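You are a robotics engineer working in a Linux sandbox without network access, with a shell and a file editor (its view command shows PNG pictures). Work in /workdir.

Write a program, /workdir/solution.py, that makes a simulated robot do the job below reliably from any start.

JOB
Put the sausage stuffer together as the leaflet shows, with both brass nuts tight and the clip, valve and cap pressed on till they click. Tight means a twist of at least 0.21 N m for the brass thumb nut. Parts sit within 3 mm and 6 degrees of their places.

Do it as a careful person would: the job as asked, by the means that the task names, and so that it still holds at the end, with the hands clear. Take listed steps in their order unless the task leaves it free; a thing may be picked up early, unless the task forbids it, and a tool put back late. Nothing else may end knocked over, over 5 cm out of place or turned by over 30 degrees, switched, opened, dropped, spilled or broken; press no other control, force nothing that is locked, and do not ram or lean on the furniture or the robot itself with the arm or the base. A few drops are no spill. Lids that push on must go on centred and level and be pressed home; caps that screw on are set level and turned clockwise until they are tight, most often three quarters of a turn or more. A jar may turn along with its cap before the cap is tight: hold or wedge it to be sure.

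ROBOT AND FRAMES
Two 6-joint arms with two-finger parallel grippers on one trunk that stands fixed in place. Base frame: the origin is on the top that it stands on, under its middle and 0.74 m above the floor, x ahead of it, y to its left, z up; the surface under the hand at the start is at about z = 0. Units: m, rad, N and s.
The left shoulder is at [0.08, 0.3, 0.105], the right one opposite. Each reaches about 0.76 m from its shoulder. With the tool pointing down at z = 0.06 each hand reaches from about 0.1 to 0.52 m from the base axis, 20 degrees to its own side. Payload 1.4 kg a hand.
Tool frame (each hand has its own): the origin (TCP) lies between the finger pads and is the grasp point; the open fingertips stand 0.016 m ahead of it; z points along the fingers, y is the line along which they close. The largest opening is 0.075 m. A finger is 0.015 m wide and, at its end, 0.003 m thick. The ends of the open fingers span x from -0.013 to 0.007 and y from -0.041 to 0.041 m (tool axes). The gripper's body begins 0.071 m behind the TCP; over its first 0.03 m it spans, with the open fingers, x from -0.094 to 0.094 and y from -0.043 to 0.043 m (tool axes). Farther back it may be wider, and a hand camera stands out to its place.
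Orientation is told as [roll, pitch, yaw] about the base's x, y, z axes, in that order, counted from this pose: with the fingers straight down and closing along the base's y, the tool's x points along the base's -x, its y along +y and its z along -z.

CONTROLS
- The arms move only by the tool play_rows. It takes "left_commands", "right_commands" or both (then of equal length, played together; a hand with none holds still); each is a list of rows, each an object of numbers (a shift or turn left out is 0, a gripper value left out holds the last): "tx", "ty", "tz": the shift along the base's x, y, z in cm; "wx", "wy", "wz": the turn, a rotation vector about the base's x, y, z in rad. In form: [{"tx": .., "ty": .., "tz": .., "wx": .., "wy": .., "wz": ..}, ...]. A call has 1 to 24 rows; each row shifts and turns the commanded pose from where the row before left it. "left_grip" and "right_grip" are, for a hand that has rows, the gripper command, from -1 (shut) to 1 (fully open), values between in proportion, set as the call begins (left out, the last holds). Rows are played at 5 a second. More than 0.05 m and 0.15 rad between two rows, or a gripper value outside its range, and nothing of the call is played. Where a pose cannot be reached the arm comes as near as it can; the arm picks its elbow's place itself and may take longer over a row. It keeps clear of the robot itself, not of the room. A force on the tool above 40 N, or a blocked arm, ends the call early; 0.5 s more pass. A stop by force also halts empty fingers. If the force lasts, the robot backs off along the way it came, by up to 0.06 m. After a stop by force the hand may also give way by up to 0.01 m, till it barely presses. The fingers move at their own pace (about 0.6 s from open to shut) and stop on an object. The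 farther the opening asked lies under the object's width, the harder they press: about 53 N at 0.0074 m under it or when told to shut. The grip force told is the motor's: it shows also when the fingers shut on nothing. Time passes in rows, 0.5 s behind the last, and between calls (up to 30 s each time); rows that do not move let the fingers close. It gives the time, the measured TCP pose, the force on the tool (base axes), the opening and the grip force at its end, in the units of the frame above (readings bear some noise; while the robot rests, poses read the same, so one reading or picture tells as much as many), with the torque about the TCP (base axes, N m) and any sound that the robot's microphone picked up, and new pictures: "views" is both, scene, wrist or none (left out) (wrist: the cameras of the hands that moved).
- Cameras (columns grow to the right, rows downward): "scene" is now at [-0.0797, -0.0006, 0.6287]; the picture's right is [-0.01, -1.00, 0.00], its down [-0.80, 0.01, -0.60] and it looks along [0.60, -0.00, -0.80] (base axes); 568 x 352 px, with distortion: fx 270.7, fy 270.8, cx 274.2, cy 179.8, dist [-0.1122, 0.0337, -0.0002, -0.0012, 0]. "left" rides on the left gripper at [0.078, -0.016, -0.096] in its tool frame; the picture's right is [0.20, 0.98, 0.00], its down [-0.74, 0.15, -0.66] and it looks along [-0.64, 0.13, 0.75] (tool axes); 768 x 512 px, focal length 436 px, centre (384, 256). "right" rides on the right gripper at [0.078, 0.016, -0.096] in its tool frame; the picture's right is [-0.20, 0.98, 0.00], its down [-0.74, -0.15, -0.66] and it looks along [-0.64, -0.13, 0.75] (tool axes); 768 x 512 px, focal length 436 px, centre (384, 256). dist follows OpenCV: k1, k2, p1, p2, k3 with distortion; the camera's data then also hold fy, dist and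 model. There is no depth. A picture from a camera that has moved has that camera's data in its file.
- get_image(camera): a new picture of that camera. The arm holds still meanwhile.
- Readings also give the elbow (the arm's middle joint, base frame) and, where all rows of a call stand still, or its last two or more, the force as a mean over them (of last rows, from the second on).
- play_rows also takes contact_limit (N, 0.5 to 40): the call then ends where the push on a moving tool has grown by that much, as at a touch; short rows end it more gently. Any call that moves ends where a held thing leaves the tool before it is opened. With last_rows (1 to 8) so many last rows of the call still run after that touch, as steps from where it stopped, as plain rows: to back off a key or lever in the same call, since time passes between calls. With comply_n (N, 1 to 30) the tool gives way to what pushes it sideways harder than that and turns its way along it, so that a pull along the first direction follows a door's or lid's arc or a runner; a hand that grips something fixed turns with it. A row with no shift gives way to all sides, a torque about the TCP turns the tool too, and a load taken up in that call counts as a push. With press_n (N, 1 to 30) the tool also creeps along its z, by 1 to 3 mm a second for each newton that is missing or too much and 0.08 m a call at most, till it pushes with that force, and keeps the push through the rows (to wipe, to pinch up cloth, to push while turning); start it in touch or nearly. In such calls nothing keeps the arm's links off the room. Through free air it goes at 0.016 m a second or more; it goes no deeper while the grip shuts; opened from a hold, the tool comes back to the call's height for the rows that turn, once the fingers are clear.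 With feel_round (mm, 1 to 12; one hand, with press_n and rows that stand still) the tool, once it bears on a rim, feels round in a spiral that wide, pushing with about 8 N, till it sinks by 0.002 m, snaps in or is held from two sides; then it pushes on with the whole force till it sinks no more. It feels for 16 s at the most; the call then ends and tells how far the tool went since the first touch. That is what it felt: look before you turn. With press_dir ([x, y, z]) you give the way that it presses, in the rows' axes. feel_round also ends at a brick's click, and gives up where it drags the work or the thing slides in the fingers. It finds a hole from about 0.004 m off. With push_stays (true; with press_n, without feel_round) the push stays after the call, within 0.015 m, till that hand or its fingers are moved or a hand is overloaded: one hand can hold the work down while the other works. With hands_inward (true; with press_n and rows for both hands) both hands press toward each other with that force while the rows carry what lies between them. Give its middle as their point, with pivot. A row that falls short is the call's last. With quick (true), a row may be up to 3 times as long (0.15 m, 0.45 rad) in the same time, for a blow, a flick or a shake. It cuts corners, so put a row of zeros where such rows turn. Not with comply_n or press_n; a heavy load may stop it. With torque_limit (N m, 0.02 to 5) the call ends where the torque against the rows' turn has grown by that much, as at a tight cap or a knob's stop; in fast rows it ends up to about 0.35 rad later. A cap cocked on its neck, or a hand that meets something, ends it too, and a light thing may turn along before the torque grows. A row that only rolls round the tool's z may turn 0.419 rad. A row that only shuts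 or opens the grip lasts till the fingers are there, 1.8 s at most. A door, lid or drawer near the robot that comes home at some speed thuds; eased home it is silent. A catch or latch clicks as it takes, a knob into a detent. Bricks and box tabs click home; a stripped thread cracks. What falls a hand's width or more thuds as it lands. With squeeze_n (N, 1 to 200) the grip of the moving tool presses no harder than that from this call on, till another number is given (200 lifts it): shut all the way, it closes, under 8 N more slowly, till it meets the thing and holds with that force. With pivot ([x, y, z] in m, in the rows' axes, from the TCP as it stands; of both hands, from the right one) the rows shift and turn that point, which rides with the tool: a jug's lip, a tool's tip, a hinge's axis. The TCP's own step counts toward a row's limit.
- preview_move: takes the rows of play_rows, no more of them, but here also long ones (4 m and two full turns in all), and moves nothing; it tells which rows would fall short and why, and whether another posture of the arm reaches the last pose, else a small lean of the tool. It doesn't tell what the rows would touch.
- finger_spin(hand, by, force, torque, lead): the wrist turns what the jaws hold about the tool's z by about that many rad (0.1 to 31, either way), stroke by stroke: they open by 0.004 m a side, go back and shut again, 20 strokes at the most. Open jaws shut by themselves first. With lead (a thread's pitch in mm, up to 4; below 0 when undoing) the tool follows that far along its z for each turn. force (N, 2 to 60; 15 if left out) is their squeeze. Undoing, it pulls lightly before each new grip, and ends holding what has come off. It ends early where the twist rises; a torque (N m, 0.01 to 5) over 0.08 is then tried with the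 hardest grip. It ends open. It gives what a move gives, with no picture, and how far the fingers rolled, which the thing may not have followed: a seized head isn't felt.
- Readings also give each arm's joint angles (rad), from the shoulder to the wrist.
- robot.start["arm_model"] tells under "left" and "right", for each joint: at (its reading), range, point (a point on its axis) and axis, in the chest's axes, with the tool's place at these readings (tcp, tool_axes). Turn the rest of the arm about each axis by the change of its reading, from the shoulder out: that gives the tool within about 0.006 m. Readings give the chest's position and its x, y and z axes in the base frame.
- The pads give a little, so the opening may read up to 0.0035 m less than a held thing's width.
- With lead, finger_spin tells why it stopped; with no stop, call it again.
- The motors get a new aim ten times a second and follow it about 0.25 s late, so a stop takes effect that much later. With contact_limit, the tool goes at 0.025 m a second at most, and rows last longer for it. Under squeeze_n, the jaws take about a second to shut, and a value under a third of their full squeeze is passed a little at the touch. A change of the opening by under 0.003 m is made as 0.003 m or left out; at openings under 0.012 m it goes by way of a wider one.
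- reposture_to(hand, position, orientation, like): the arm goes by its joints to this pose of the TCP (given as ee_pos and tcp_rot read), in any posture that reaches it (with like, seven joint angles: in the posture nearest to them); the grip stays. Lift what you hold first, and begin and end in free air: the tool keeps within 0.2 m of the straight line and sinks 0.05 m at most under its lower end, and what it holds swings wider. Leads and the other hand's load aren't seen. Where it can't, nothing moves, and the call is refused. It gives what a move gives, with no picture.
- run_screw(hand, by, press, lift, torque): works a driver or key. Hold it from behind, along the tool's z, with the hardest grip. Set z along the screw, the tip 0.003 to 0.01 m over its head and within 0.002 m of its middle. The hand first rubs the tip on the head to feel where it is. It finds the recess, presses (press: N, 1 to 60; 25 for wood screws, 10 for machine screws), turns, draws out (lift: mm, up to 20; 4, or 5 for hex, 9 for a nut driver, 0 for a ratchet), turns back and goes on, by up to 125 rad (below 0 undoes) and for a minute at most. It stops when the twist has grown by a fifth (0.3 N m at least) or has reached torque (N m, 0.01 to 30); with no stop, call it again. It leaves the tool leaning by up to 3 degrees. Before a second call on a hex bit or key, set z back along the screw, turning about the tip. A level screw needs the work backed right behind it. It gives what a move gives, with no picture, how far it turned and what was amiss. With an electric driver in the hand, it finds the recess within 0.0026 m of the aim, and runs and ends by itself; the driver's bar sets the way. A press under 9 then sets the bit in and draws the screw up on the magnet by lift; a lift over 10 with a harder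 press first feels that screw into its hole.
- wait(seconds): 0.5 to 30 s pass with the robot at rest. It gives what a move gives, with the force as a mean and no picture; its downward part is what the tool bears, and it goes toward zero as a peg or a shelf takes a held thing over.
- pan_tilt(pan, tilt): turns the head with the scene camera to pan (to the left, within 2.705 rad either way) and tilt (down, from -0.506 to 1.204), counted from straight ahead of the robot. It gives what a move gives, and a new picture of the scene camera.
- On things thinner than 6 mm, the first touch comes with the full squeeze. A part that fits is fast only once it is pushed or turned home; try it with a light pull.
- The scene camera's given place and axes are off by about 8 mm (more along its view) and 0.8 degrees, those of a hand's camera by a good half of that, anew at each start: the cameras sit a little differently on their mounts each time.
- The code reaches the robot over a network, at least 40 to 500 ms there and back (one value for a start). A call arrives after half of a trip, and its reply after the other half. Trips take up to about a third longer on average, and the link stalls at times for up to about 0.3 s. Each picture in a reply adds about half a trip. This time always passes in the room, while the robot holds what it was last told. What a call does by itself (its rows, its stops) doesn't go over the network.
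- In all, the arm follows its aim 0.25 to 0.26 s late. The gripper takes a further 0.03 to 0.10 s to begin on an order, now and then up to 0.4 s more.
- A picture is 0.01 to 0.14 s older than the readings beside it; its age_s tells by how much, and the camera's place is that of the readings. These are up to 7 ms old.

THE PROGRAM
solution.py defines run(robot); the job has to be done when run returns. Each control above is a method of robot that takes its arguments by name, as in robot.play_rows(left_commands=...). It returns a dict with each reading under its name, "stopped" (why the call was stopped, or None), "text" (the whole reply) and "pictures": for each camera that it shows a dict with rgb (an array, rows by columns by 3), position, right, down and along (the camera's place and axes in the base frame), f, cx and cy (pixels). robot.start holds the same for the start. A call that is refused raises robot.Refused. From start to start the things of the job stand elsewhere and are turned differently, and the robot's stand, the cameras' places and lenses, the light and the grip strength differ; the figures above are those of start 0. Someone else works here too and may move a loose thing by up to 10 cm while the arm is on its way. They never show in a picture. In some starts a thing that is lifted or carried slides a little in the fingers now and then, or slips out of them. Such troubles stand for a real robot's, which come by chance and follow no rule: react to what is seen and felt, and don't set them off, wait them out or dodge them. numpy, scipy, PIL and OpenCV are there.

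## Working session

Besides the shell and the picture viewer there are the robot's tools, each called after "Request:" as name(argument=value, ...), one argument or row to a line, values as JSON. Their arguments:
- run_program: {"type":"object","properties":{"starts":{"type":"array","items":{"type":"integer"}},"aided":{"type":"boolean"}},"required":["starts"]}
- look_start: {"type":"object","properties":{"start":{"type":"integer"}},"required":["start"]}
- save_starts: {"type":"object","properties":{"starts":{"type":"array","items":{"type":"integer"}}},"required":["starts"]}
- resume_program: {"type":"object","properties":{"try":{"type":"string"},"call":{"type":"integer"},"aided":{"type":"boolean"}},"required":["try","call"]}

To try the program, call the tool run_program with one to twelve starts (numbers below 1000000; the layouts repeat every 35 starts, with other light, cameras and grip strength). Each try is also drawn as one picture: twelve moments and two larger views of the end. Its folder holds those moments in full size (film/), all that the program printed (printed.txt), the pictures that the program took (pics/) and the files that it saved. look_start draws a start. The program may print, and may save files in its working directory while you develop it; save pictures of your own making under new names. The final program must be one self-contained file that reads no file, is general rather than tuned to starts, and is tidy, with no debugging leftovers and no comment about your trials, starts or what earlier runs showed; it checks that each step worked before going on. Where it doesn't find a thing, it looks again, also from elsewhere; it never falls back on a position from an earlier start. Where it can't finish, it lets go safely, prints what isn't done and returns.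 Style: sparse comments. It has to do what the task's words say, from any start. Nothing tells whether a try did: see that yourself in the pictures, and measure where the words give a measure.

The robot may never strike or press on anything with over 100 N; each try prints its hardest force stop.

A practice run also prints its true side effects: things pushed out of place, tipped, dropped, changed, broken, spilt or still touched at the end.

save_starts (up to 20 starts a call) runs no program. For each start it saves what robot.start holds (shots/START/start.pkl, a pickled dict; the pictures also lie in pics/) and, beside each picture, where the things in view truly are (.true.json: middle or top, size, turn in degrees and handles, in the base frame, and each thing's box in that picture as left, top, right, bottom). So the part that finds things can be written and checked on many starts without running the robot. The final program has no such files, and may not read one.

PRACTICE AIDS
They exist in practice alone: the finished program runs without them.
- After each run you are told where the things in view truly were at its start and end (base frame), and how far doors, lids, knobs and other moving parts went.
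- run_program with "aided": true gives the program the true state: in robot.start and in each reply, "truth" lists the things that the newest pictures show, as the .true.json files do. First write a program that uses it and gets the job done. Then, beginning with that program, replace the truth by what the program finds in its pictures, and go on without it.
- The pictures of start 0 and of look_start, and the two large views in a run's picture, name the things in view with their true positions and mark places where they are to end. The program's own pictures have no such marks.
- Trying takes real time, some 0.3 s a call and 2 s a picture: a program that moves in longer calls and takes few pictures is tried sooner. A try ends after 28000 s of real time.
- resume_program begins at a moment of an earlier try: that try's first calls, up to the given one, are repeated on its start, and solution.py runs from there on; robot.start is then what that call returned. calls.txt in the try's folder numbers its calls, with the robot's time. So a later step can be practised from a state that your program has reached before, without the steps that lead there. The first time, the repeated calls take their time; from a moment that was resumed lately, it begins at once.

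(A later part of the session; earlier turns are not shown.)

```bash
cd /workdir; cat src/n_job.py src/h_world.py
```

```text
# ---------------------------------------------------------------- the job

def overlook(world, data=None, leniency=0):
    """Checks with the head's camera what has been moved, and looks for the big things."""
    picture = Picture(data or world.call('get_image', camera='scene')['pictures']['scene'])
    for body in world.known:
        if world.vacated(picture, world.head, body):
            world.lose(body)
    scan(world, picture, world.head, leniency)


def look_about(world, arm, *focus, leniency=0):
    found = world.look(arm, *focus)
    for body in set(focus) - found:
        world.lose(body)
    scan(world, world.latest, arm.camera, leniency, found)


def visit(world, marks, distance, **wishes):
    """Shows some marks to the camera of the nearer arm, or else of the other one; gives that arm."""
    def effort(arm):
        return norm(marks.mean(0) - shoulder(arm.side)) + 0.1 * (norm(arm.angles - PARKED) < 0.2)

    for arm in sorted(world.arms, key=effort):
        park(world, world.other(arm))
        if go_and_see(world, arm, marks, distance, **wishes):
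            return arm
    return None


def likeliest_spot(world):
    """Where on the table, of all that has not been seen well, a missing part most likely lies."""
    frame, leaflet = world['frame'], world['leaflet']
    x, y = GROUND[..., 0], GROUND[..., 1] - frame.known * frame.middle[1]
    likely = np.exp(-((x - 0.37) / 0.3) ** 4 - (y / 0.45) ** 4) * (x > 0.07) * (world.relief < TALL_HEIGHT)
    for side in (1, -1):
        likely[norm((GROUND - shoulder(side))[..., :2]) < 0.07] = 0
    for body, middle, size in ((frame, (0, -0.045), (0.09, 0.105)), (leaflet, (0, 0.15), (0.18, 0.15))):
        if body.known:
            likely[(abs(apply(inv(body.T), GROUND)[..., :2] - middle) < size).all(-1)] *= 0.03
    interest = ndimage.gaussian_filter(world.unseen * likely, 5) * (likely > 0.04)
    for body in world.bodies:
        bumps = [weight * np.exp(-(norm(GROUND - spot) / 0.06) ** 2) for spot, weight in body.glimpses
                 if not body.known and not any(other.covers(spot) for other in world.known)]
        interest += np.max([0 * likely, *bumps], 0) * np.sqrt(likely)
    for spot, _ in world.searched:
        interest *= 1 - 0.7 * np.exp(-(norm(GROUND - spot) / 0.09) ** 2)
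    return GROUND.reshape(-1, 3)[interest.argmax()]


def search(world, leniency):
    spot = likeliest_spot(world)
    before = [sight for place, sight in world.searched if norm(place - spot) < 0.1]
    arm = visit(world, spot + 0.06 * ALL_ROUND[::3, 0], 0.3, unlike=before[-2:])
    note('search', spot, arm and arm.name)
    if arm:
        look_about(world, arm, leniency=leniency)
    world.searched.append((spot, spot - arm.camera.T[:3, 3] if arm else -EZ))


def inspect(world, body, leniency=0):
    """Looks at a body from another side, to make plain where and how it lies."""
    body.inspections += 1
    arm = visit(world, marks_of(body), max(0.16 + body.shape.mesh.radius, world.floor + 0.1),
                unlike=body.sights[-4:], subject=body)
    note('inspect', body.kind, arm and arm.name)
    if arm:
        look_about(world, arm, body, leniency=leniency)


def explore(world, wanted, views):
    """Looks about until the wanted bodies have been found and all finds have been confirmed."""
    for count in range(views):
        doubtful = [body for body in world.known if body.doubtful and body.inspections < 3]
        missing, leniency = not all(body.known for body in wanted), np.clip(count / 10 - 1.5, 0, 1)
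        if missing and (not doubtful or count < 8 or count % 3 == 0):
            search(world, leniency)
        elif doubtful:
            inspect(world, min(doubtful, key=lambda body: min(norm(body.middle - a.T[:3, 3]) for a in world.arms)),
                    leniency)
        else:
            break


def anchor(world, arm):
    """Shows the frame to an arm's camera, which tells how far the arm is from its readings."""
    frame, tried = world['frame'], []
    park(world, world.other(arm))
    while frame.known and len(tried) < 4 and go_and_see(world, arm, marks_of(frame), 0.33, unlike=tried, subject=frame):
        tried.append(frame.middle - arm.camera.T[:3, 3])
        if world.measure(world.picture(arm), arm.camera, frame, False):
            look_about(world, arm)
            return


def survey(world):
    for arm in world.arms:
        world.find_mount(arm, world.robot.start['pictures'][arm.name])
    overlook(world, world.robot.start['pictures']['scene'])
    for arm in world.arms:
        park(world, arm)
    overlook(world)
    explore(world, [world['frame']], 0 if world['frame'].known else 12)
    for arm in world.arms:
        anchor(world, arm)
    explore(world, world.parts, 45)


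def clear_hands(world):
    """Leaves both hands empty and off the work, whatever went wrong."""
    for arm in world.arms:
        body = arm.held
        if body and arm.empty:
            world.lose(body)
            arm.held = None
        elif body and body.step.engaged and body.step.height < max(body.step.entry - 0.01, 3 * MM):
            let_go(world, arm, body.step.parent)
        elif body:
            arm.retreat(shifted(arm.T, lift_for(world, body)), 0.005, **GENTLY)
            spots = resting_poses(body.shape, free_spots(world, body), body.shape.rests)
            put_down(world, arm, spots if body.kind in HOLDERS else np.r_[spots, [body.origin]])
        if world.clearance(arm, arm.T[None], arm.width)[0] < 0.01 or world.altitude(arm.T[None], arm.width)[0] < 0.02:
            arm.retreat(backed(arm.T, 0.03), **GENTLY)


def carry_out(world, step, move, nudge):
    arm = move.hold.arm
    if nudge:
        grasp(world, move.body, move.hold, 0 * EZ)
    else:
        pick(world, move.body, move.hold)
    if move.stopover is None:
        return Insertion(world, arm, step).run() and step.body.kind != 'nut'
    put_down(world, arm, move.stopover)
    return False


def advance(world, step):
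    """Makes one move toward a step; gives whether the step is done."""
    clear_hands(world)
    overlook(world)
    explore(world, world.parts, 6)
    explore(world, (step.parent, step.body), 30)
    for body in (step.parent, step.body):
        if not body.known:
            raise Trouble(f'the {body.kind} is nowhere to be seen')
    if step.body.kind == 'nut' and step.engaged:
        return Screwing(world, step).run()
    if step.tried and step.seated() and not step.clicks:
        step.body.put(step.body.guess(), 0, step.parent)
        return True
    nudge = plan_nudge(world, step.body, step.seat) if step.engaged else None
    move = nudge or plan_move(world, step.body, step.seat, step.rise)
    if move is None:
        raise Trouble(f'there is no way to take the {step.name}')
    note('move', move.body.kind, move.hold.arm.name, move.stopover is not None)
    tool = move.body.T @ move.hold.tool
    try:
        return carry_out(world, step, move, nudge)
    except Trouble:
        world.mishaps.append(tool)
        raise


def do_step(world, step):
    setbacks = 0
    for _ in range(30):
        try:
            if advance(world, step):
                step.body.fitted = True
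                return
        except Trouble as trouble:
            note('TROUBLE', trouble)
            setbacks += 1
            if setbacks == int(CONFIG.get('setbacks', 14)):
                raise
            if isinstance(trouble, Missing):
                world.lose(trouble.body)
            step.body.sights, step.body.inspections = step.body.sights[-1:], 0
    raise Trouble(f'the {step.name} would not stay on its seat')


def run(robot):
    world = World(robot)
    survey(world)
    piston = world['piston']
    for step in leaflet_steps(world):
        do_step(world, step)
        if step.parent is piston and not piston.step.seated():
            piston.fitted = False
            do_step(world, piston.step)


# ---------------------------------------------------------------- the scene

KINDS = ('frame', 'leaflet', 'board', 'barrel', 'yoke', 'piston', 'crank', 'pan', 'horn', 'clip', 'rod', 'cap',
         'nut', 'nut', 'valve')
LEAST_SUPPORT = dict(rod=0.3, barrel=0.38, pan=0.38, crank=0.38, nut=0.38, leaflet=0.35)
LEAST_COLOUR = dict(rod=0, barrel=0.05, pan=0, crank=0.1)
FAR = 0.06
RIVAL_SLACK, RIVAL_MARGIN = ((3, 3, 0.3), (0.4, 0.4, 8)), 28
CRUISING_FLOOR, CLUTTER_HEIGHT, TALL_HEIGHT, GROUND_CELL = 0.035, 0.032, 0.28, 0.01
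GROUND = np.stack(np.meshgrid(np.arange(0, 80), np.arange(-75, 76), 0, indexing='ij'), -1)[:, :, 0] * GROUND_CELL
PARKED = np.array([-0.5, -0.35, 1.2, 1.2, 1.57, 0])


def loaded_hand(opening, load):
    balls = hand_balls(round(opening / MM))
    return balls if load is None else np.r_[balls, np.c_[load, np.full(len(load), 1.5 * MM)]]


def ground_value(grid, points):
    cells = np.clip(np.round((points[..., :2] - GROUND[0, 0, :2]) / GROUND_CELL), 0, np.array(grid.shape) - 1).astype(int)
    return grid[cells[..., 0], cells[..., 1]]


def upright_spread(T, shape, shift, turn):
    """A twist covariance from deviations along and about the base's axes, at a body's middle."""
    A = adjoint(inv(T) @ pose(apply(T, shape.mesh.centre)))
    return A @ spread(shift, turn) @ A.T


class Body(Node):
    def __init__(self, belief, kind):
        super().__init__(belief, np.eye(4), spread(1, 1))
        self.kind, self.shape, self.known, self.fitted = kind, shapes()[kind], False, False
        self.origin, self.step, self.inspections, self.locked = None, None, 0, False
        self.rivals, self.sights, self.ghosts, self.glimpses = [], [], [], []

    @property
    def middle(self):
        return apply(self.T, self.shape.mesh.centre)

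    def upright_spread(self, shift, turn):
        return upright_spread(self.T, self.shape, shift, turn)

    def shows_in(self, seen, share=1.0):
        least = share * LEAST_SUPPORT.get(self.kind, 0.42) + 0.13 * seen.latitude
        return (seen.support >= least and seen.surprise < 28 * share ** 4
                and (self.parent is not None or seen.support > 0.6 or seen.colour >= LEAST_COLOUR.get(self.kind, 0.2)))

    @property
    def doubtful(self):
        """Whether it has yet to be reviewed from another side, or might lie in another way."""
        twice = any(a @ b < np.cos(20 * DEG) for a, b in itertools.combinations(self.sights, 2))
        return self.kind != 'leaflet' and self.parent is None and (bool(self.rivals) or not twice)

    def covers(self, spot):
        return self.kind != 'board' and norm((apply(self.T, self.shape.cloud) - spot)[:, :2]).min() < 0.015

    def lose(self):
        self.put(self.guess(), 0)
        self.known, self.rivals, self.sights, self.glimpses, self.inspections = False, [], [], [], 0

    def set_down(self, T, shift, turn):
        self.put(Guess(T), 0)
        self.loosen(self.upright_spread(shift, turn))
        self.known = True


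class World:
    def __init__(self, robot):
        self.robot, self.belief, self.clicked, self.daring = robot, Filter(), False, 0
        self.arms = [Arm(self, name, robot.start) for name in ('left', 'right')]
        self.head = Node(self.belief, Picture(robot.start['pictures']['scene']).told, spread(8, 0.8))
        self.bodies = [Body(self.belief, kind) for kind in KINDS]
        self.relief, self.paper = np.zeros(GROUND.shape[:2]), np.zeros(GROUND.shape[:2], bool)
        self.unseen, self.clutter = np.ones_like(self.relief), np.ones_like(self.relief)
        self.parts = [body for body in self.bodies if body.kind not in ('leaflet', 'board')]
        self.mishaps, self.searched = [], []

    def __getitem__(self, kind):
        return self.bodies[KINDS.index(kind)]

    @property
    def known(self):
        return [body for body in self.bodies if body.known]

    def riders(self, body):
        return [other for other in self.known if other is not body and other.rides_on(body)]

    @property
    def floor(self):
        """How high the hands keep on their ways: above all that has not been found."""
        heights = [body.shape.corners[:, 2].max() + 0.02 for body in self.bodies
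                   if not body.known and body.kind != 'leaflet']
        return max([CRUISING_FLOOR, *heights])

    def other(self, arm):
        return self.arms[arm is self.arms[0]]

    def call(self, control, **arguments):
        try:
            reply = getattr(self.robot, control)(**arguments)
        except self.robot.Refused as refusal:
            raise Trouble(f'{control} was refused: {refusal}')
        if 'time_s' in reply:
            for arm in self.arms:
                arm.read(reply)
        self.clicked |= bool(re.search('heard:.*(click|snap)', reply['text']))
        return reply

    def blockers(self, camera, *but):
        """The meshes that may hide things from a camera, posed in its frame."""
        items = [(hand_mesh(arm.gap_mm), arm.T) for arm in self.arms]
        items += [(body.shape.mesh, body.T) for body in self.known if body not in but]
        view = inv(camera)
        return [(mesh, view @ T) for mesh, T in items]

    def find_mount(self, arm, data):
        """Finds where a hand's camera sits, from the fingers that it shows."""
        picture = Picture(data)
        arm.table_tone = picture.table_tone
        fingers = Shape(finger_lofts(arm.width, np.r_[[0.7 * FINGER[0] + 0.3 * FINGER[1]], FINGER[1:]]))
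        guess = arm.camera.guess().inverse() @ arm.calibration.guess()
        seen = sight(picture, fingers, guess.T, self.belief.covariance(guess), [])
        if seen and seen.support > 0.3:
            self.belief.absorb(guess, seen.information, seen.pull)

    def picture(self, arm):
        picture = Picture(self.call('get_image', camera=arm.name)['pictures'][arm.name], arm.table_tone)
        arm.moved_to(picture.told @ inv(arm.told_mount))
        if not arm.held:
            picture.blank(picture.silhouette(hand_mesh(arm.gap_mm), inv(arm.camera.local)))
        return picture

    def sight(self, picture, camera, body, shift=np.eye(4), slack=0):
        guess = camera.guess().inverse() @ body.guess() @ shift
        return sight(picture, body.shape, guess.T, self.belief.covariance(guess) + slack, self.blockers(camera.T, body))

    def upsets(self, body):
        """The ways in which a body may have moved unnoticed, each as a shift and a covariance."""
        still = np.eye(4)
        for arm in self.arms:
            if body is arm.held:
                slides = [(pose(-drop * MM * body.T[2, :3]), body.upright_spread(0.5, 1) + arm.sliding(2, 5))
                          for drop in (-10, -5, 5, 10, 15, 21)]
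                return [(still, body.upright_spread(3, 8)), *slides,
                        (still, body.upright_spread(1, 3) + arm.sliding(12, 20))]
        if body.parent is None:
            return [(still, body.upright_spread((6, 6, 0.3), (0.5, 0.5, 6)))]
        return [] if body.locked else [(still, body.upright_spread(3, 4))]

    def measure(self, picture, camera, body, in_focus):
        """Fits a body in a picture and takes the result in. Gives whether it was seen."""
        seen, upset = self.sight(picture, camera, body), None
        if seen is None or 0 < seen.length < (40 if in_focus else 120):
            return False
        there = body.shows_in(seen)
        if in_focus and (not there or seen.support < 0.6 and isinstance(body.parent, Calibration)):
            ample = min(2.5 * picture.f * body.shape.mesh.radius / norm(body.middle - camera.T[:3, 3]), 250)
            bar = seen.merit + 0.07 * (seen.surprise < 12)
            ample = max(ample, 0.7 * seen.length)
            for way in self.upsets(body):
                other = self.sight(picture, camera, body, *way)
                if other and other.length > ample and body.shows_in(other) and other.merit > bar:
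                    seen, upset, bar = other, way, other.merit + 0.01
            there = bool(upset) or body.shows_in(seen, 0.8)
        note('      saw' if there else '      MISSED', body.kind, seen, bool(upset), in_focus)
        if upset:
            body.put(body.guess() @ upset[0], upset[1], body.parent)
        if there:
            self.belief.absorb(camera.guess().inverse() @ body.guess(), seen.information, seen.pull)
        return there

    def reconsider(self, picture, camera, body):
        """Weighs the rival ways in which a body may lie and drops the worst. Gives whether another has won."""
        guess, blockers, ways = camera.guess().inverse() @ body.guess(), self.blockers(camera.T, body), []
        for lead, relative in [(0, np.eye(4)), *body.rivals]:
            prior = guess @ relative
            covariance = self.belief.covariance(prior) + upright_spread(body.T @ relative, body.shape, *RIVAL_SLACK)
            seen = (len(body.rivals) < 5 and sight(picture, body.shape, prior.T, covariance, blockers)
                    or Sighting(picture, body.shape, prior.T, covariance, blockers, prior.T, 10))
            ways.append((lead + seen.evidence, relative, seen))
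        own, kept = ways[0], []
        for way in sorted(ways, key=lambda way: -way[0]):
            if all(body.shape.angle_between(way[2].T, other[2].T) > 12 * DEG for other in kept):
                kept.append(own if body.shape.angle_between(way[2].T, own[2].T) < 12 * DEG else way)
        top, relative, seen = kept[0]
        if camera is self.head:
            kept = [(max(score, top - RIVAL_MARGIN / 2), T, fit) for score, T, fit in kept]
        elif not body.shows_in(seen):
            return False
        body.rivals = [(score - top, inv(relative) @ T) for score, T, _ in kept[1:] if score > top - RIVAL_MARGIN]
        note('rivals', body.kind, 'switched' * (seen is not own[2]), [int(way[0] - top) for way in kept[1:4]], len(body.rivals))
        if seen is not own[2]:
            body.put(body.guess() @ relative, 0)
            body.loosen(body.upright_spread(*RIVAL_SLACK))
        return seen is not own[2]

    def vacated(self, picture, camera, body):
        """Whether bare table shows where a loose body should be."""
        guess = camera.guess().inverse() @ body.guess()
        if body.parent or body.kind == 'rod' or np.trace(self.belief.covariance(guess)[:3, :3]) > body.shape.mesh.radius ** 2 / 3:
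            return False
        points, colours, areas = showing_patches(picture, body.shape, guess.T, self.blockers(camera.T, body))
        areas = areas * (colours == body.shape.key)
        bare = picture.material_at(TABLE, apply(guess.T, points))
        return (areas.sum() > 50 and len(points) > 0.12 * len(body.shape.patches[0])
                and bare @ areas > (0.45 if body.kind in ('frame', 'board') else 0.75) * areas.sum())

    def lose(self, body):
        note('LOST', body.kind)
        if not body.known:
            return
        if body.doubtful:
            body.ghosts.append(body.middle)
        self.unseen = np.maximum(self.unseen, 0.03 + np.exp(-(norm(GROUND - body.middle) / 0.15) ** 2))
        self.searched = [item for item in self.searched if norm(item[0] - body.middle) > 0.15]
        body.lose()

    def look(self, arm, *focus):
        """Takes a picture, updates all that it shows and gives the bodies that were found."""
        self.latest = picture = self.picture(arm)
        for held in (a.held for a in self.arms if a.held):
            held.loosen(spread(0.2, (0.25, 0.25, 1.5 if held.kind == 'piston' else 0.25)))
        found = set()
        for body in sorted(self.known, key=lambda body: (body.kind == 'leaflet', bool(body.rivals), body.kind == 'board')):
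            if body.kind == 'leaflet' and not found:
                break
            there = self.measure(picture, arm.camera, body, body in focus)
            if body.rivals and self.reconsider(picture, arm.camera, body):
                there = self.measure(picture, arm.camera, body, body in focus)
            if there:
                found.add(body)
        for body in self.known:
            twins = [other for other in self.known if other.kind == body.kind and other is not body
                     and norm(other.middle - body.middle) < 0.012 and body.parent is None]
            if twins or body not in found and self.vacated(picture, arm.camera, body):
                self.lose(body)
        return found

    def altitude(self, tools, opening, load=None):
        """How far a hand and its load are above the table and its clutter."""
        balls = placed_balls(tools, loaded_hand(opening, load))
        return (balls[..., 2] - balls[..., 3] - ground_value(self.relief, balls)).min(-1)

    def clearance(self, arm, tools, opening, load=None, ignore=(), others=None, taper=0.0, berth=0.03):
        """The least gap that an arm, its hand and its load leave at each tool pose; wide gaps count as FAR.

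        With a taper, gaps count for less the farther they are from the fingertips, as a turn of the tool uses them up.
        """
        if len(tools) > 60:
            return np.concatenate([self.clearance(arm, batch, opening, load, ignore, others, taper, berth)
                                   for batch in np.array_split(tools, len(tools) // 50 + 1)])
        angles, hand = inverse(arm.side, tools), loaded_hand(opening, load)
        balls = np.concatenate([placed_balls(tools, hand), link_balls(arm.side, angles)[:, 2:]], 1)
        weights = 1 / (1 + taper * np.clip(np.r_[norm(hand[:, :3]), np.ones(16)] - 0.02, 0, 0.1))
        centres, radii = np.ascontiguousarray(np.moveaxis(balls[..., :3], -1, 0)), balls[..., 3]
        lows, highs = centres - radii, centres + radii
        coarse = np.flatnonzero((hand[:, 3] > 5 * MM) | (np.arange(len(hand)) % 8 == 0))
        guard = guard_gap(arm.side, angles, balls[:, coarse], balls[:, -12:]) + 0.012
        gap = np.min([np.full(len(tools), FAR), (lows[2] * weights).min(1), np.maximum(0.22 * guard, guard - 0.021),
                      *(0.2 * norm((angles - q) * JOINT_WEIGHT) - 0.02 for q in arm.barred + arm.crowded)], 0)

        def near(points, margin):
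            low, high = points.min(0)[:, None] - margin, points.max(0)[:, None] + margin
            rows = np.flatnonzero(((bounds[1] > low) & (bounds[0] < high)).all(0))
            i, j = np.nonzero(((highs[:, rows] > low[..., None]) & (lows[:, rows] < high[..., None])).all(0))
            return rows[i], j

        bounds, other = (lows.min(2), highs.max(2)), self.other(arm)
        others = np.array([other.T] if others is None else others)
        for theirs in (link_balls(other.side, inverse(other.side, others)).reshape(-1, 4),
                       placed_balls(others, hand_balls(other.gap_mm)).reshape(-1, 4)):
            i, j = near(theirs[:, :3], theirs[:, 3].max() + berth + 0.025)
            d, k = cKDTree(theirs[:, :3]).query(centres[:, i, j].T, distance_upper_bound=0.12 + berth)
            np.minimum.at(gap, i, d - radii[i, j] - np.r_[theirs[:, 3], 0][k] - berth)
        for body in self.bodies:
            if body.known and body not in ignore and body.parent is not arm.calibration:
                T = body.T
                i, j = near(apply(T, body.shape.corners), 0.025)
                if len(i):
                    d = body.shape.distance(apply(inv(T), centres[:, i, j].T)) - radii[i, j]
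                    np.minimum.at(gap, i, (d - (0.004 if body.kind == 'leaflet' else 0)) * weights[j])
        return gap
```

```bash
cd /workdir; cat src/g_motion.py src/i_find.py
```

```text
# ---------------------------------------------------------------- moving an arm

TOOL_DOWN = np.diag([-1.0, 1, -1])
ROW_KEYS = ('tx', 'ty', 'tz', 'wx', 'wy', 'wz')
JOINT_WEIGHT = np.array([1.0, 1.0, 0.8, 0.5, 0.45, 0.3])
# By how much each joint trails its aim, how much that varies, and how far a load pulls it off (rad)
FRICTION = np.array([1.0, 2.0, 3.0, 8.5, 5.5, 7.0]) * 1e-3
SCATTER = np.array([1.0, 2.5, 3.0, 3.5, 2.5, 3.0]) * 1e-3
DROOP = np.array([1, 6, 10, 30, 20, 10]) * 1e-3
STIFFNESS = np.array([250, 300, 300, 30, 22, 12])


class Trouble(Exception):
    pass


class Missing(Trouble):
    def __init__(self, body):
        super().__init__(f'the {body.kind} is not where it was')
        self.body = body


def within_limits(q):
    if np.maximum(LOW - q, q - HIGH).max() > 0.12:
        raise Trouble('a pose is out of reach')
    return np.clip(q, LOW + 0.005, HIGH - 0.005)


class Arm:
    """Drives one soft arm so that its true tool, as calibrated, follows poses in the base frame."""

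    def __init__(self, world, name, start):
        self.world, self.name, self.side = world, name, 1 if name == 'left' else -1
        self.calibration = Calibration(world.belief, self.side, inverse(self.side, self.told_pose(start)))
        self.read(start)
        self.told_mount = inv(self.told_pose(start)) @ Picture(start['pictures'][name]).told
        self.camera = Node(world.belief, self.told_mount, spread(4.5, 0.3), self.calibration)
        self.aim, self.bias, self.doubt = self.q, np.zeros(6), SCATTER ** 2
        self.held, self.grasped, self.held_width, self.table_tone = None, None, 0, None
        self.barred, self.crowded = [], []

    def told_pose(self, reply):
        roll, pitch, yaw = reply[self.name + '_tcp_rot']
        return pose(reply[self.name + '_ee_pos'], rz(yaw) @ ry(pitch) @ rx(roll) @ TOOL_DOWN)

    def moved_to(self, told):
        self.calibration.moved_to(inverse(self.side, told))

    def read(self, reply):
        self.moved_to(self.told_pose(reply))
        self.width, self.joints = reply[self.name + '_width'], reply[self.name + '_joint angles']
        self.force, self.torque = (np.array(reply[f'{self.name}_ft_{key}']) for key in ('force', 'torque'))

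    @property
    def q(self):
        return self.calibration.q

    @property
    def T(self):
        return self.calibration.T

    @property
    def angles(self):
        return inverse(self.side, self.T)

    @property
    def gap_mm(self):
        return round(self.width / MM)

    @property
    def empty(self):
        return self.width < min(0.45 * self.held_width, 4 * MM)

    def play(self, aims, **options):
        """Sends joint aims as rows; gives the reason if the robot stopped early."""
        poses = [forward(self.side, self.aim)]
        for q in aims:
            poses += line(poses[-1], forward(self.side, q), 0.048, 0.145)
        for k in range(0, len(poses) - 1, 24):
            reply = self.world.call('play_rows', **self.rows(poses[k:k + 25]), **options)
            stopped = reply['stopped'] or ('a row fell short' if 'out of reach' in reply['text'] else None)
            if stopped:
                self.relax()
                return stopped
        self.aim = aims[-1]
        return None

    def rows(self, poses):
        steps = [np.r_[100 * (B[:3, 3] - A[:3, 3]), rotvec(B[:3, :3] @ A[:3, :3].T)] for A, B in zip(poses, poses[1:])]
        return {self.name + '_commands': [dict(zip(ROW_KEYS, step.round(5).tolist())) for step in steps]}

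    def allowed(self, poses):
        """Asks the robot's guard against self-collision about a way, and remembers the posture that it bars."""
        poses = np.array(poses)[np.unique(np.linspace(len(poses) - 1, 0, 24).round().astype(int))]
        aims = within_limits(np.array([self.aim] + [self.calibration.reading_for(T) + self.bias for T in poses]))
        verdict = self.world.call('preview_move', **self.rows(forward(self.side, aims)))['text']
        short = re.search(r'\(row (\d+)', verdict)
        if short:
            note('barred', self.name, verdict[:200])
            postures = self.crowded if 'other arm' in verdict else self.barred
            postures.append(inverse(self.side, poses[int(short[1]) - 1]))
        return not short

    def command(self, aim):
        """Sets the aim outright; rows only add to what the robot was last told."""
        self.aim = np.clip(aim, LOW + 0.005, HIGH - 0.005)
        T = forward(self.side, self.aim)
        R = T[:3, :3] @ TOOL_DOWN
        angles = np.arctan2(R[2, 1], R[2, 2]), -np.arcsin(R[2, 0]), np.arctan2(R[1, 0], R[0, 0])
        try:
            self.world.call('reposture_to', hand=self.name, position=T[:3, 3].tolist(),
                            orientation=np.array(angles).tolist(), like=self.joints)
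        except Trouble as trouble:
            note('RELAX', trouble)
            self.doubt = self.doubt + DROOP ** 2

    def relax(self):
        """Puts the aim, which a stop leaves unknown, where the arm is."""
        self.command(self.q + self.bias)

    def follow(self, poses, **options):
        return self.steer([self.calibration.reading_for(T) for T in poses], **options)

    def cruise(self, path, **options):
        """Follows a long way and sets the aim anew near its end, as the robot's sum of the rows drifts."""
        if len(path) > 6:
            start, stopped = self.q, self.follow(path[:-3], rest=0, free=False, **options)
            if stopped:
                return stopped
            self.command(self.aim)
            self.doubt, path = self.doubt + (DROOP * min(norm(self.q - start), 0.5)) ** 2, path[-3:]
        return self.follow(path, **options)

    def steer(self, readings, rest=2, wait=0, free=True, **options):
        """Moves through free air, leading each joint by its friction and learning its lasting error."""
        aims, start, last = [], self.q, self.q
        lead = np.clip(self.aim - self.q - self.bias, -FRICTION, FRICTION)
        for q in readings:
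            lead = lead + (FRICTION * np.sign(q - last) - lead) * np.minimum(abs(q - last) / 0.001, 1)
            aims.append(within_limits(q + self.bias + lead))
            last = q
        stopped = self.play([self.aim] * wait + aims + aims[-1:] * rest, **options)
        if free and not stopped:
            self.doubt = self.doubt + (0.35 * SCATTER) ** 2 + (DROOP * min(norm(self.q - start), 0.5)) ** 2
            gain = self.doubt / (self.doubt + SCATTER ** 2 + FRICTION ** 2 * (abs(self.q - start) < SCATTER))
            self.bias += gain * (self.aim - self.q - lead - self.bias)
            self.doubt *= 1 - gain
        return stopped

    def glide(self, goal, step=0.012, **options):
        return self.follow(line(self.T, goal, step), **options)

    def retreat(self, goal, step=0.006, **options):
        """Glides toward a pose as far as the joints allow."""
        way = line(self.T, goal, step)
        room = self.calibration.room(inverse(self.side, np.array(way)))
        count = np.argmax(np.r_[room < min(self.calibration.room(self.angles), -0.03), True])
        return self.follow(way[:count], **options) if count else None

    def miss(self, goal, point):
        return apply(goal, point) - apply(self.T, point)

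    def settle(self, goal, point=np.zeros(3), within=0.7 * MM, tries=4, **options):
        for _ in range(tries):
            if norm(self.miss(goal, point)) < within and norm(twist_between(self.T, goal)[3:]) < 0.8 * DEG:
                break
            if self.glide(goal, **options):
                break

    def lean(self, base, force, point):
        """Offsets the aim so that the joints' springs push a point of the tool with a force, and no other way."""
        points, axes, T = chain(self.side, self.q)
        aim = base + np.cross(axes, apply(T, point) - points[:6]) @ force / STIFFNESS
        return self.play([np.clip(q, LOW + 0.005, HIGH - 0.005) for q in ((self.aim + aim) / 2, aim, aim, aim)])

    def jaws(self, opening, squeeze=200):
        return {'squeeze_n': squeeze, self.name + '_grip': 2 * min(opening / FULL_OPENING, 1) - 1}

    def grip(self, opening, squeeze=200):
        self.play([self.aim], **self.jaws(opening, squeeze))

    def sliding(self, shift, turn):
        """The covariance of the held part's twist if it slides and swings between the pads."""
        lever = adjoint(pose(self.grasped, inv(self.held.local)[:3, :3]))
        return lever @ spread((shift, 0.1, shift), (0.2 * turn, turn, 0.2 * turn)) @ lever.T

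    def changed_load(self):
        self.calibration.shake(0.7)
        self.doubt = self.doubt + DROOP ** 2


# ---------------------------------------------------------------- finding things

HOLDERS = dict(rod=(-0.105, 0, 0.0105), valve=(-0.0525, 0, 0.017))
MISTAKABLE = {RED: (RED, MEAT), MEAT: (RED, MEAT, STEEL), WHITE: (WHITE, STEEL), STEEL: (WHITE, STEEL, MEAT),
              WOOD: (WOOD, BRASS), BRASS: (BRASS,), BLUE: (BLUE,), BLACK: (BLACK, HOLE)}
# The least edge support, colour match and clear surroundings on which a body counts as found
CREDIBLE = dict(frame=(0.52, 0.5, 0.5), leaflet=(0.56, 0.5, 0), board=(0.53, 0.45, 0.7), barrel=(0.5, 0.2, 0.7),
                yoke=(0.68, 0.2, 0.7), piston=(0.62, 0.5, 0.65), crank=(0.55, 0.3, 0.65), pan=(0.54, 0.45, 0.7),
                horn=(0.62, 0.45, 0.7), clip=(0.63, 0.25, 0.8), rod=(0.54, 0.2, 0.85), cap=(0.7, 0.35, 0.75),
                nut=(0.52, 0.5, 0.7), valve=(0.55, 0.5, 0.7))
CLOSE, EDGE = 0.42, 0.72
Candidate = collections.namedtuple('Candidate', 'T shift turn seen')


def grown(mask, steps):
    return ndimage.distance_transform_edt(~mask) <= steps if mask.any() else mask


class Finder:
    """Looks for bodies in one picture, wherever and however they may lie, and charts the table."""

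    def __init__(self, world, picture, camera):
        self.world, self.picture, self.camera, self.outlines = world, picture, camera, {}
        self.view, self.eye = inv(camera.T), camera.T[:3, 3]
        self.robot = picture.valid[::2, ::2] == 0
        for arm in world.arms:
            balls = [link_balls(arm.side, arm.angles), [(*(shoulder(arm.side) - z * EZ), 0.055) for z in (0, 0.06)]]
            if camera is not arm.camera:
                balls.append(placed_balls(arm.T, hand_balls(arm.gap_mm)[-6:]))
            balls = np.concatenate(balls)
            self.robot |= picture.discs(apply(self.view, balls[:, :3]), balls[:, 3])
            self.robot |= grown(picture.silhouette(hand_mesh(arm.gap_mm), self.view @ arm.T), 2)
        self.innocent = np.maximum(picture.materials[TABLE], self.explained())

    def outline(self, body, colours=None):
        if (body, colours) not in self.outlines:
            self.outlines[body, colours] = self.picture.silhouette(body.shape.mesh, self.view @ body.T, colours)
        return self.outlines[body, colours]

    def explained(self, but=()):
        return np.any([self.robot] + [self.outline(body) for body in self.world.known if body.kind not in but], 0)

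    def on_plane(self, pixel, height):
        ray = self.picture.rays(pixel) @ self.view[:3, :3]
        return self.eye + ray * (height - self.eye[2]) / min(ray[2], -0.05)

    def on_ray(self, T, point, pixel):
        """A pose moved over the table until one of its points shows at a pixel."""
        return shifted(T, self.on_plane(pixel, apply(T, point)[2]) - apply(T, point))

    def blobs(self, body):
        """Middles and radii, in pixels, of the unexplained patches that have a body's colour and about its size."""
        picture, mesh, key = self.picture, body.shape.mesh, body.shape.key
        if body.kind == 'leaflet':
            spots = self.world['frame'].middle * EY + [(0.6, y, mesh.centre[2]) for y in (-0.12, 0.12)]
            return [(pixel, 130) for pixel in picture.project(apply(self.view, spots)) if picture.contains(pixel)]
        mask = (picture.materials[key] > 0.4) & ~self.robot
        for other in self.world.known:
            earlier = KINDS.index(other.kind) <= KINDS.index(body.kind)
            if (other.fitted or earlier) and (body.kind, other.kind) != ('barrel', 'leaflet'):
                mask &= ~grown(self.outline(other, (PAPER, *MISTAKABLE[key])), 1.5)
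        mask = cv2.morphologyEx(mask.astype(np.uint8), cv2.MORPH_CLOSE, np.ones((3, 3)))
        _, _, stats, middles = cv2.connectedComponentsWithStats(mask)
        found, level = [], apply(body.shape.rests[0], body.shape.key_point)[2]
        for pixels, middle in zip(4 * stats[1:, cv2.CC_STAT_AREA], 2 * middles[1:] + 0.5):
            spot = self.on_plane(middle, level)
            distance = norm(spot - self.eye)
            misfit = abs(np.log(pixels * (distance / picture.f) ** 2 / (mesh.area[mesh.colours == key].sum() / 4)))
            if misfit > 2 or not 0.04 < spot[0] < 0.8 or abs(spot[1]) > 0.75:
                continue
            ring = apply(self.view, spot + (mesh.radius + 0.012) * ALL_ROUND[:, 0])
            apart = self.innocent[picture.half_size_index(ring)].mean()
            if apart > 0.6 and misfit < 1.2:
                body.glimpses.append((spot * (1, 1, 0), apart ** 2 * np.exp(-misfit ** 2)))
            if apart > 0.4 and distance < CLOSE + 1.5 * mesh.radius + (self.camera is self.world.head):
                found.append((misfit - 2 * apart, middle, np.sqrt(pixels / np.pi)))
        return [blob[1:] for blob in sorted(found, key=lambda blob: blob[0])[:4]]

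    def ways_to_lie(self, body, spot):
        """A body's possible poses near a spot, and how sure their level (mm) and their tilt (degrees) are."""
        flat = resting_poses(body.shape, np.zeros((1, 3)), body.shape.rests, 15)
        if body.kind == 'leaflet':
            return flat[flat[:, 0, 1] > 0.85], 4, 2
        for base in (self.world['board'], self.world['frame']):
            if base.known and body.shape.mesh.radius < 0.05:
                if base.shape.distance(apply(inv(base.T), [(*spot[:2], 0.01)]))[0] < body.shape.mesh.radius + 0.006:
                    leaning = [pose(0.004 * EZ, rot(25 * DEG * R[0])) @ flat[0] for R in ALL_ROUND[::3]]
                    return np.r_[flat, shifted(flat, 0.011 * EZ), leaning], 3.5, 8
        return flat, 0.4, 0.4

    def riders(self, body, T):
        return [(other.shape.mesh, self.view @ T @ inv(body.T) @ other.T) for other in self.world.riders(body)]

    def blockers(self, body, T):
        return self.world.blockers(self.camera.T, body, *self.world.riders(body)) + self.riders(body, T)

    def slide(self, body, T, reach):
        """The best match of a pose that is moved over the table by some pixels and turned a little, and that pose."""
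        template = Template(self.picture, body.shape, self.view @ T, self.blockers(body, T))
        if not template.usable:
            return 0, T
        middle = template.points.mean(0)
        poses = [turned(T, angle * DEG * EZ, apply(T, middle)) for angle in (0, -5, 5)]
        scores = np.array([template.scores(self.picture, self.view @ P, reach) for P in poses])
        k, y, x = np.unravel_index(scores.argmax(), scores.shape)
        pixel = self.picture.project(apply(self.view @ T, middle)) + 2 * np.array([x - reach, y - reach])
        return scores.max(), self.on_ray(poses[k], middle, pixel)

    def fit(self, body, T, level, tilt):
        shift, turn = (6, 6, level), (tilt, tilt, 8)
        guess = self.camera.guess().inverse() @ Guess(T)
        covariance = self.world.belief.covariance(guess) + upright_spread(T, body.shape, shift, turn)
        seen = Sighting(self.picture, body.shape, guess.T, covariance, self.blockers(body, T), guess.T, 10)
        return Candidate(T, shift, turn, seen)

    def candidates(self, body, pixel, radius):
        """Fits of the ways to lie that match a patch of colour about as well as the best one."""
        shape, reach = body.shape, int(min(0.4 * radius + 4, PAD - 5))
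        ways, level, tilt = self.ways_to_lie(body, self.on_plane(pixel, 0.015))
        matches = [self.slide(body, self.on_ray(T, shape.key_point, pixel), reach) for T in ways]
        least = max(max(score for score, _ in matches) - 0.1, 0.35)
        return [self.fit(body, self.slide(body, T, 4)[1], level, tilt) for score, T in matches if score > least]

    def credible(self, body, seen, leniency):
        """Whether a fit is good, mostly in view, and surrounded by bare table or by what is known."""
        picture, T = self.picture, self.camera.T @ seen.T
        inside = np.any([picture.silhouette(*item) for item in [(body.shape.mesh, seen.T), *self.riders(body, T)]], 0)
        band = grown(inside, 2 + 3 * picture.coarseness) & ~grown(inside, 1)
        apart = self.innocent[band].mean()
        shown = seen.length / Edges(picture, body.shape.mesh, seen.T, self.riders(body, T), True).length.sum()
        note('candidate', body, seen, shown, apart, self)
        least = np.r_[CREDIBLE[body.kind], 0.65 if body.shape.sites else 0.5] * (1 - 0.25 * leniency)
        least[0] += (0.05 * sum(norm(apply(T, body.shape.mesh.centre) - ghost) < 0.02 for ghost in body.ghosts)
                     + 0.12 * (body.kind == 'rod' and T[2, 2] < 0.5) - 0.1 * (self.camera is self.world.head))
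        return (np.array([seen.support, seen.colour, apart, shown]) > least).all() and seen.surprise < 20

    def identify(self, body, leniency):
        blobs = self.blobs(body)
        if self.camera is self.world.head and KINDS.index(body.kind) >= KINDS.index('piston'):
            return
        groups = [self.candidates(body, *blob) for blob in blobs]
        if body.kind in HOLDERS and self.world['board'].known:
            groups.append([self.fit(body, self.world['board'].T @ pose(HOLDERS[body.kind]), 0.5, 2)])
        if body.step and body.step.tried and body.step.parent.known:
            groups.append([self.fit(body, shifted(body.step.seat, t * body.step.entry * body.step.out), 4, 3)
                           for t in (0, 0.5, 1)])
        groups = [sorted((c for c in group if c.seen.length), key=lambda c: -c.seen.evidence) for group in groups]
        groups = [group for group in groups if group and self.credible(body, group[0].seen, leniency)]
        if groups:
            self.adopt(body, *max(groups, key=lambda group: group[0].seen.merit))

    def adopt(self, body, best, *others):
        world = self.world
        body.set_down(best.T, np.multiply(best.shift, (3, 3, 1)), best.turn)
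        world.belief.absorb(self.camera.guess().inverse() @ body.guess(), best.seen.information, best.seen.pull)
        self.view, self.eye, self.outlines = inv(self.camera.T), self.camera.T[:3, 3], {}
        self.innocent = np.maximum(self.innocent, self.outline(body))
        pixel = self.picture.project(apply(self.view @ body.T, body.shape.key_point))
        body.rivals = [(0, inv(body.T) @ self.on_ray(other.T, body.shape.key_point, pixel)) for other in others]
        body.sights = [] if self.camera is world.head else [unit(body.middle - self.eye)]
        world.reconsider(self.picture, self.camera, body)
        note('FOUND', body.kind, body.middle / MM, best.seen, len(body.rivals))
        for other in world.known:
            if KINDS.index(other.kind) > KINDS.index(body.kind) and not other.fitted and body.shape.sites:
                if body.shape.distance(apply(inv(body.T) @ other.T, other.shape.cloud)).mean() < 4 * MM:
                    other.lose()
        near = norm(GROUND - body.middle * (1, 1, 0)) - body.shape.mesh.radius
        world.clutter[near < 0.03] = np.minimum(world.clutter[near < 0.03], 1)

    def review(self, body):
        """Tries all ways to lie once more against a body that is well in view."""
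        picture, mesh, T = self.picture, body.shape.mesh, self.view @ body.T
        shown, whole = (Edges(picture, mesh, T, *rest).length.sum() for rest in ([self.blockers(body, body.T)], [[], True]))
        if shown < 0.55 * whole or norm(body.middle - self.eye) > CLOSE + mesh.radius:
            return
        body.sights.append(unit(body.middle - self.eye))
        if body.kind != 'rod' and body.middle[2] < body.shape.mesh.radius + 0.02:
            others = self.candidates(body, picture.project(apply(T, body.shape.key_point)), 0)
            body.rivals += [(-1.2 * RIVAL_MARGIN, inv(body.T) @ other.T) for other in others]
            if self.world.reconsider(picture, self.camera, body):
                self.world.measure(picture, self.camera, body, True)

    def chart(self):
        """Notes which parts of the table have been seen, and which of them bear something unknown."""
        world, picture = self.world, self.picture
        cells = picture.half_size_index(apply(self.view, GROUND))
        plain = (picture.materials[TABLE] > 0.3) & (picture.cues[:BINS, PAD:-PAD, PAD:-PAD].max(0) < EDGE)
        free, bare = ~grown(self.explained(), 4)[cells], ndimage.uniform_filter(plain * 1.0, 5)[cells] > 0.7
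        close = (norm(GROUND - self.eye) < CLOSE) & ~grown(self.explained(but=('board', 'frame'))[cells], 2)
        world.clutter[free] = np.where(bare, 0, world.clutter + 1)[free]
        world.unseen[~grown(~(free & bare), 2)] *= 0.1
        if self.camera is world.head:
            world.paper[free] = picture.materials[PAPER][cells][free] > 0.4
        else:
            world.unseen[close] *= 0.35
        tall = (ndimage.uniform_filter(world.paper * 1.0, (15, 7)) > 0.6) & (GROUND[..., 0] > 0.53)
        dense = ndimage.binary_opening(ndimage.uniform_filter((world.clutter > 1) * 1.0, 5) > 0.4, np.ones((3, 3)))
        cluttered = grown(dense, 1)
        for body in world.known:
            if body.shape.mesh.radius < 0.05:
                cluttered &= norm(GROUND - body.middle * (1, 1, 0)) > body.shape.mesh.radius + 0.012
        world.relief = np.maximum(grown(tall, 4) * TALL_HEIGHT, cluttered * CLUTTER_HEIGHT)


def scan(world, picture, camera, leniency=0, found=()):
    finder = Finder(world, picture, camera)
    for body in world.bodies:
        if not body.known:
            finder.identify(body, leniency)
        elif body in found and (body.doubtful or body.kind == 'board' and not world['rod'].known):
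            finder.review(body)
    finder.chart()
```

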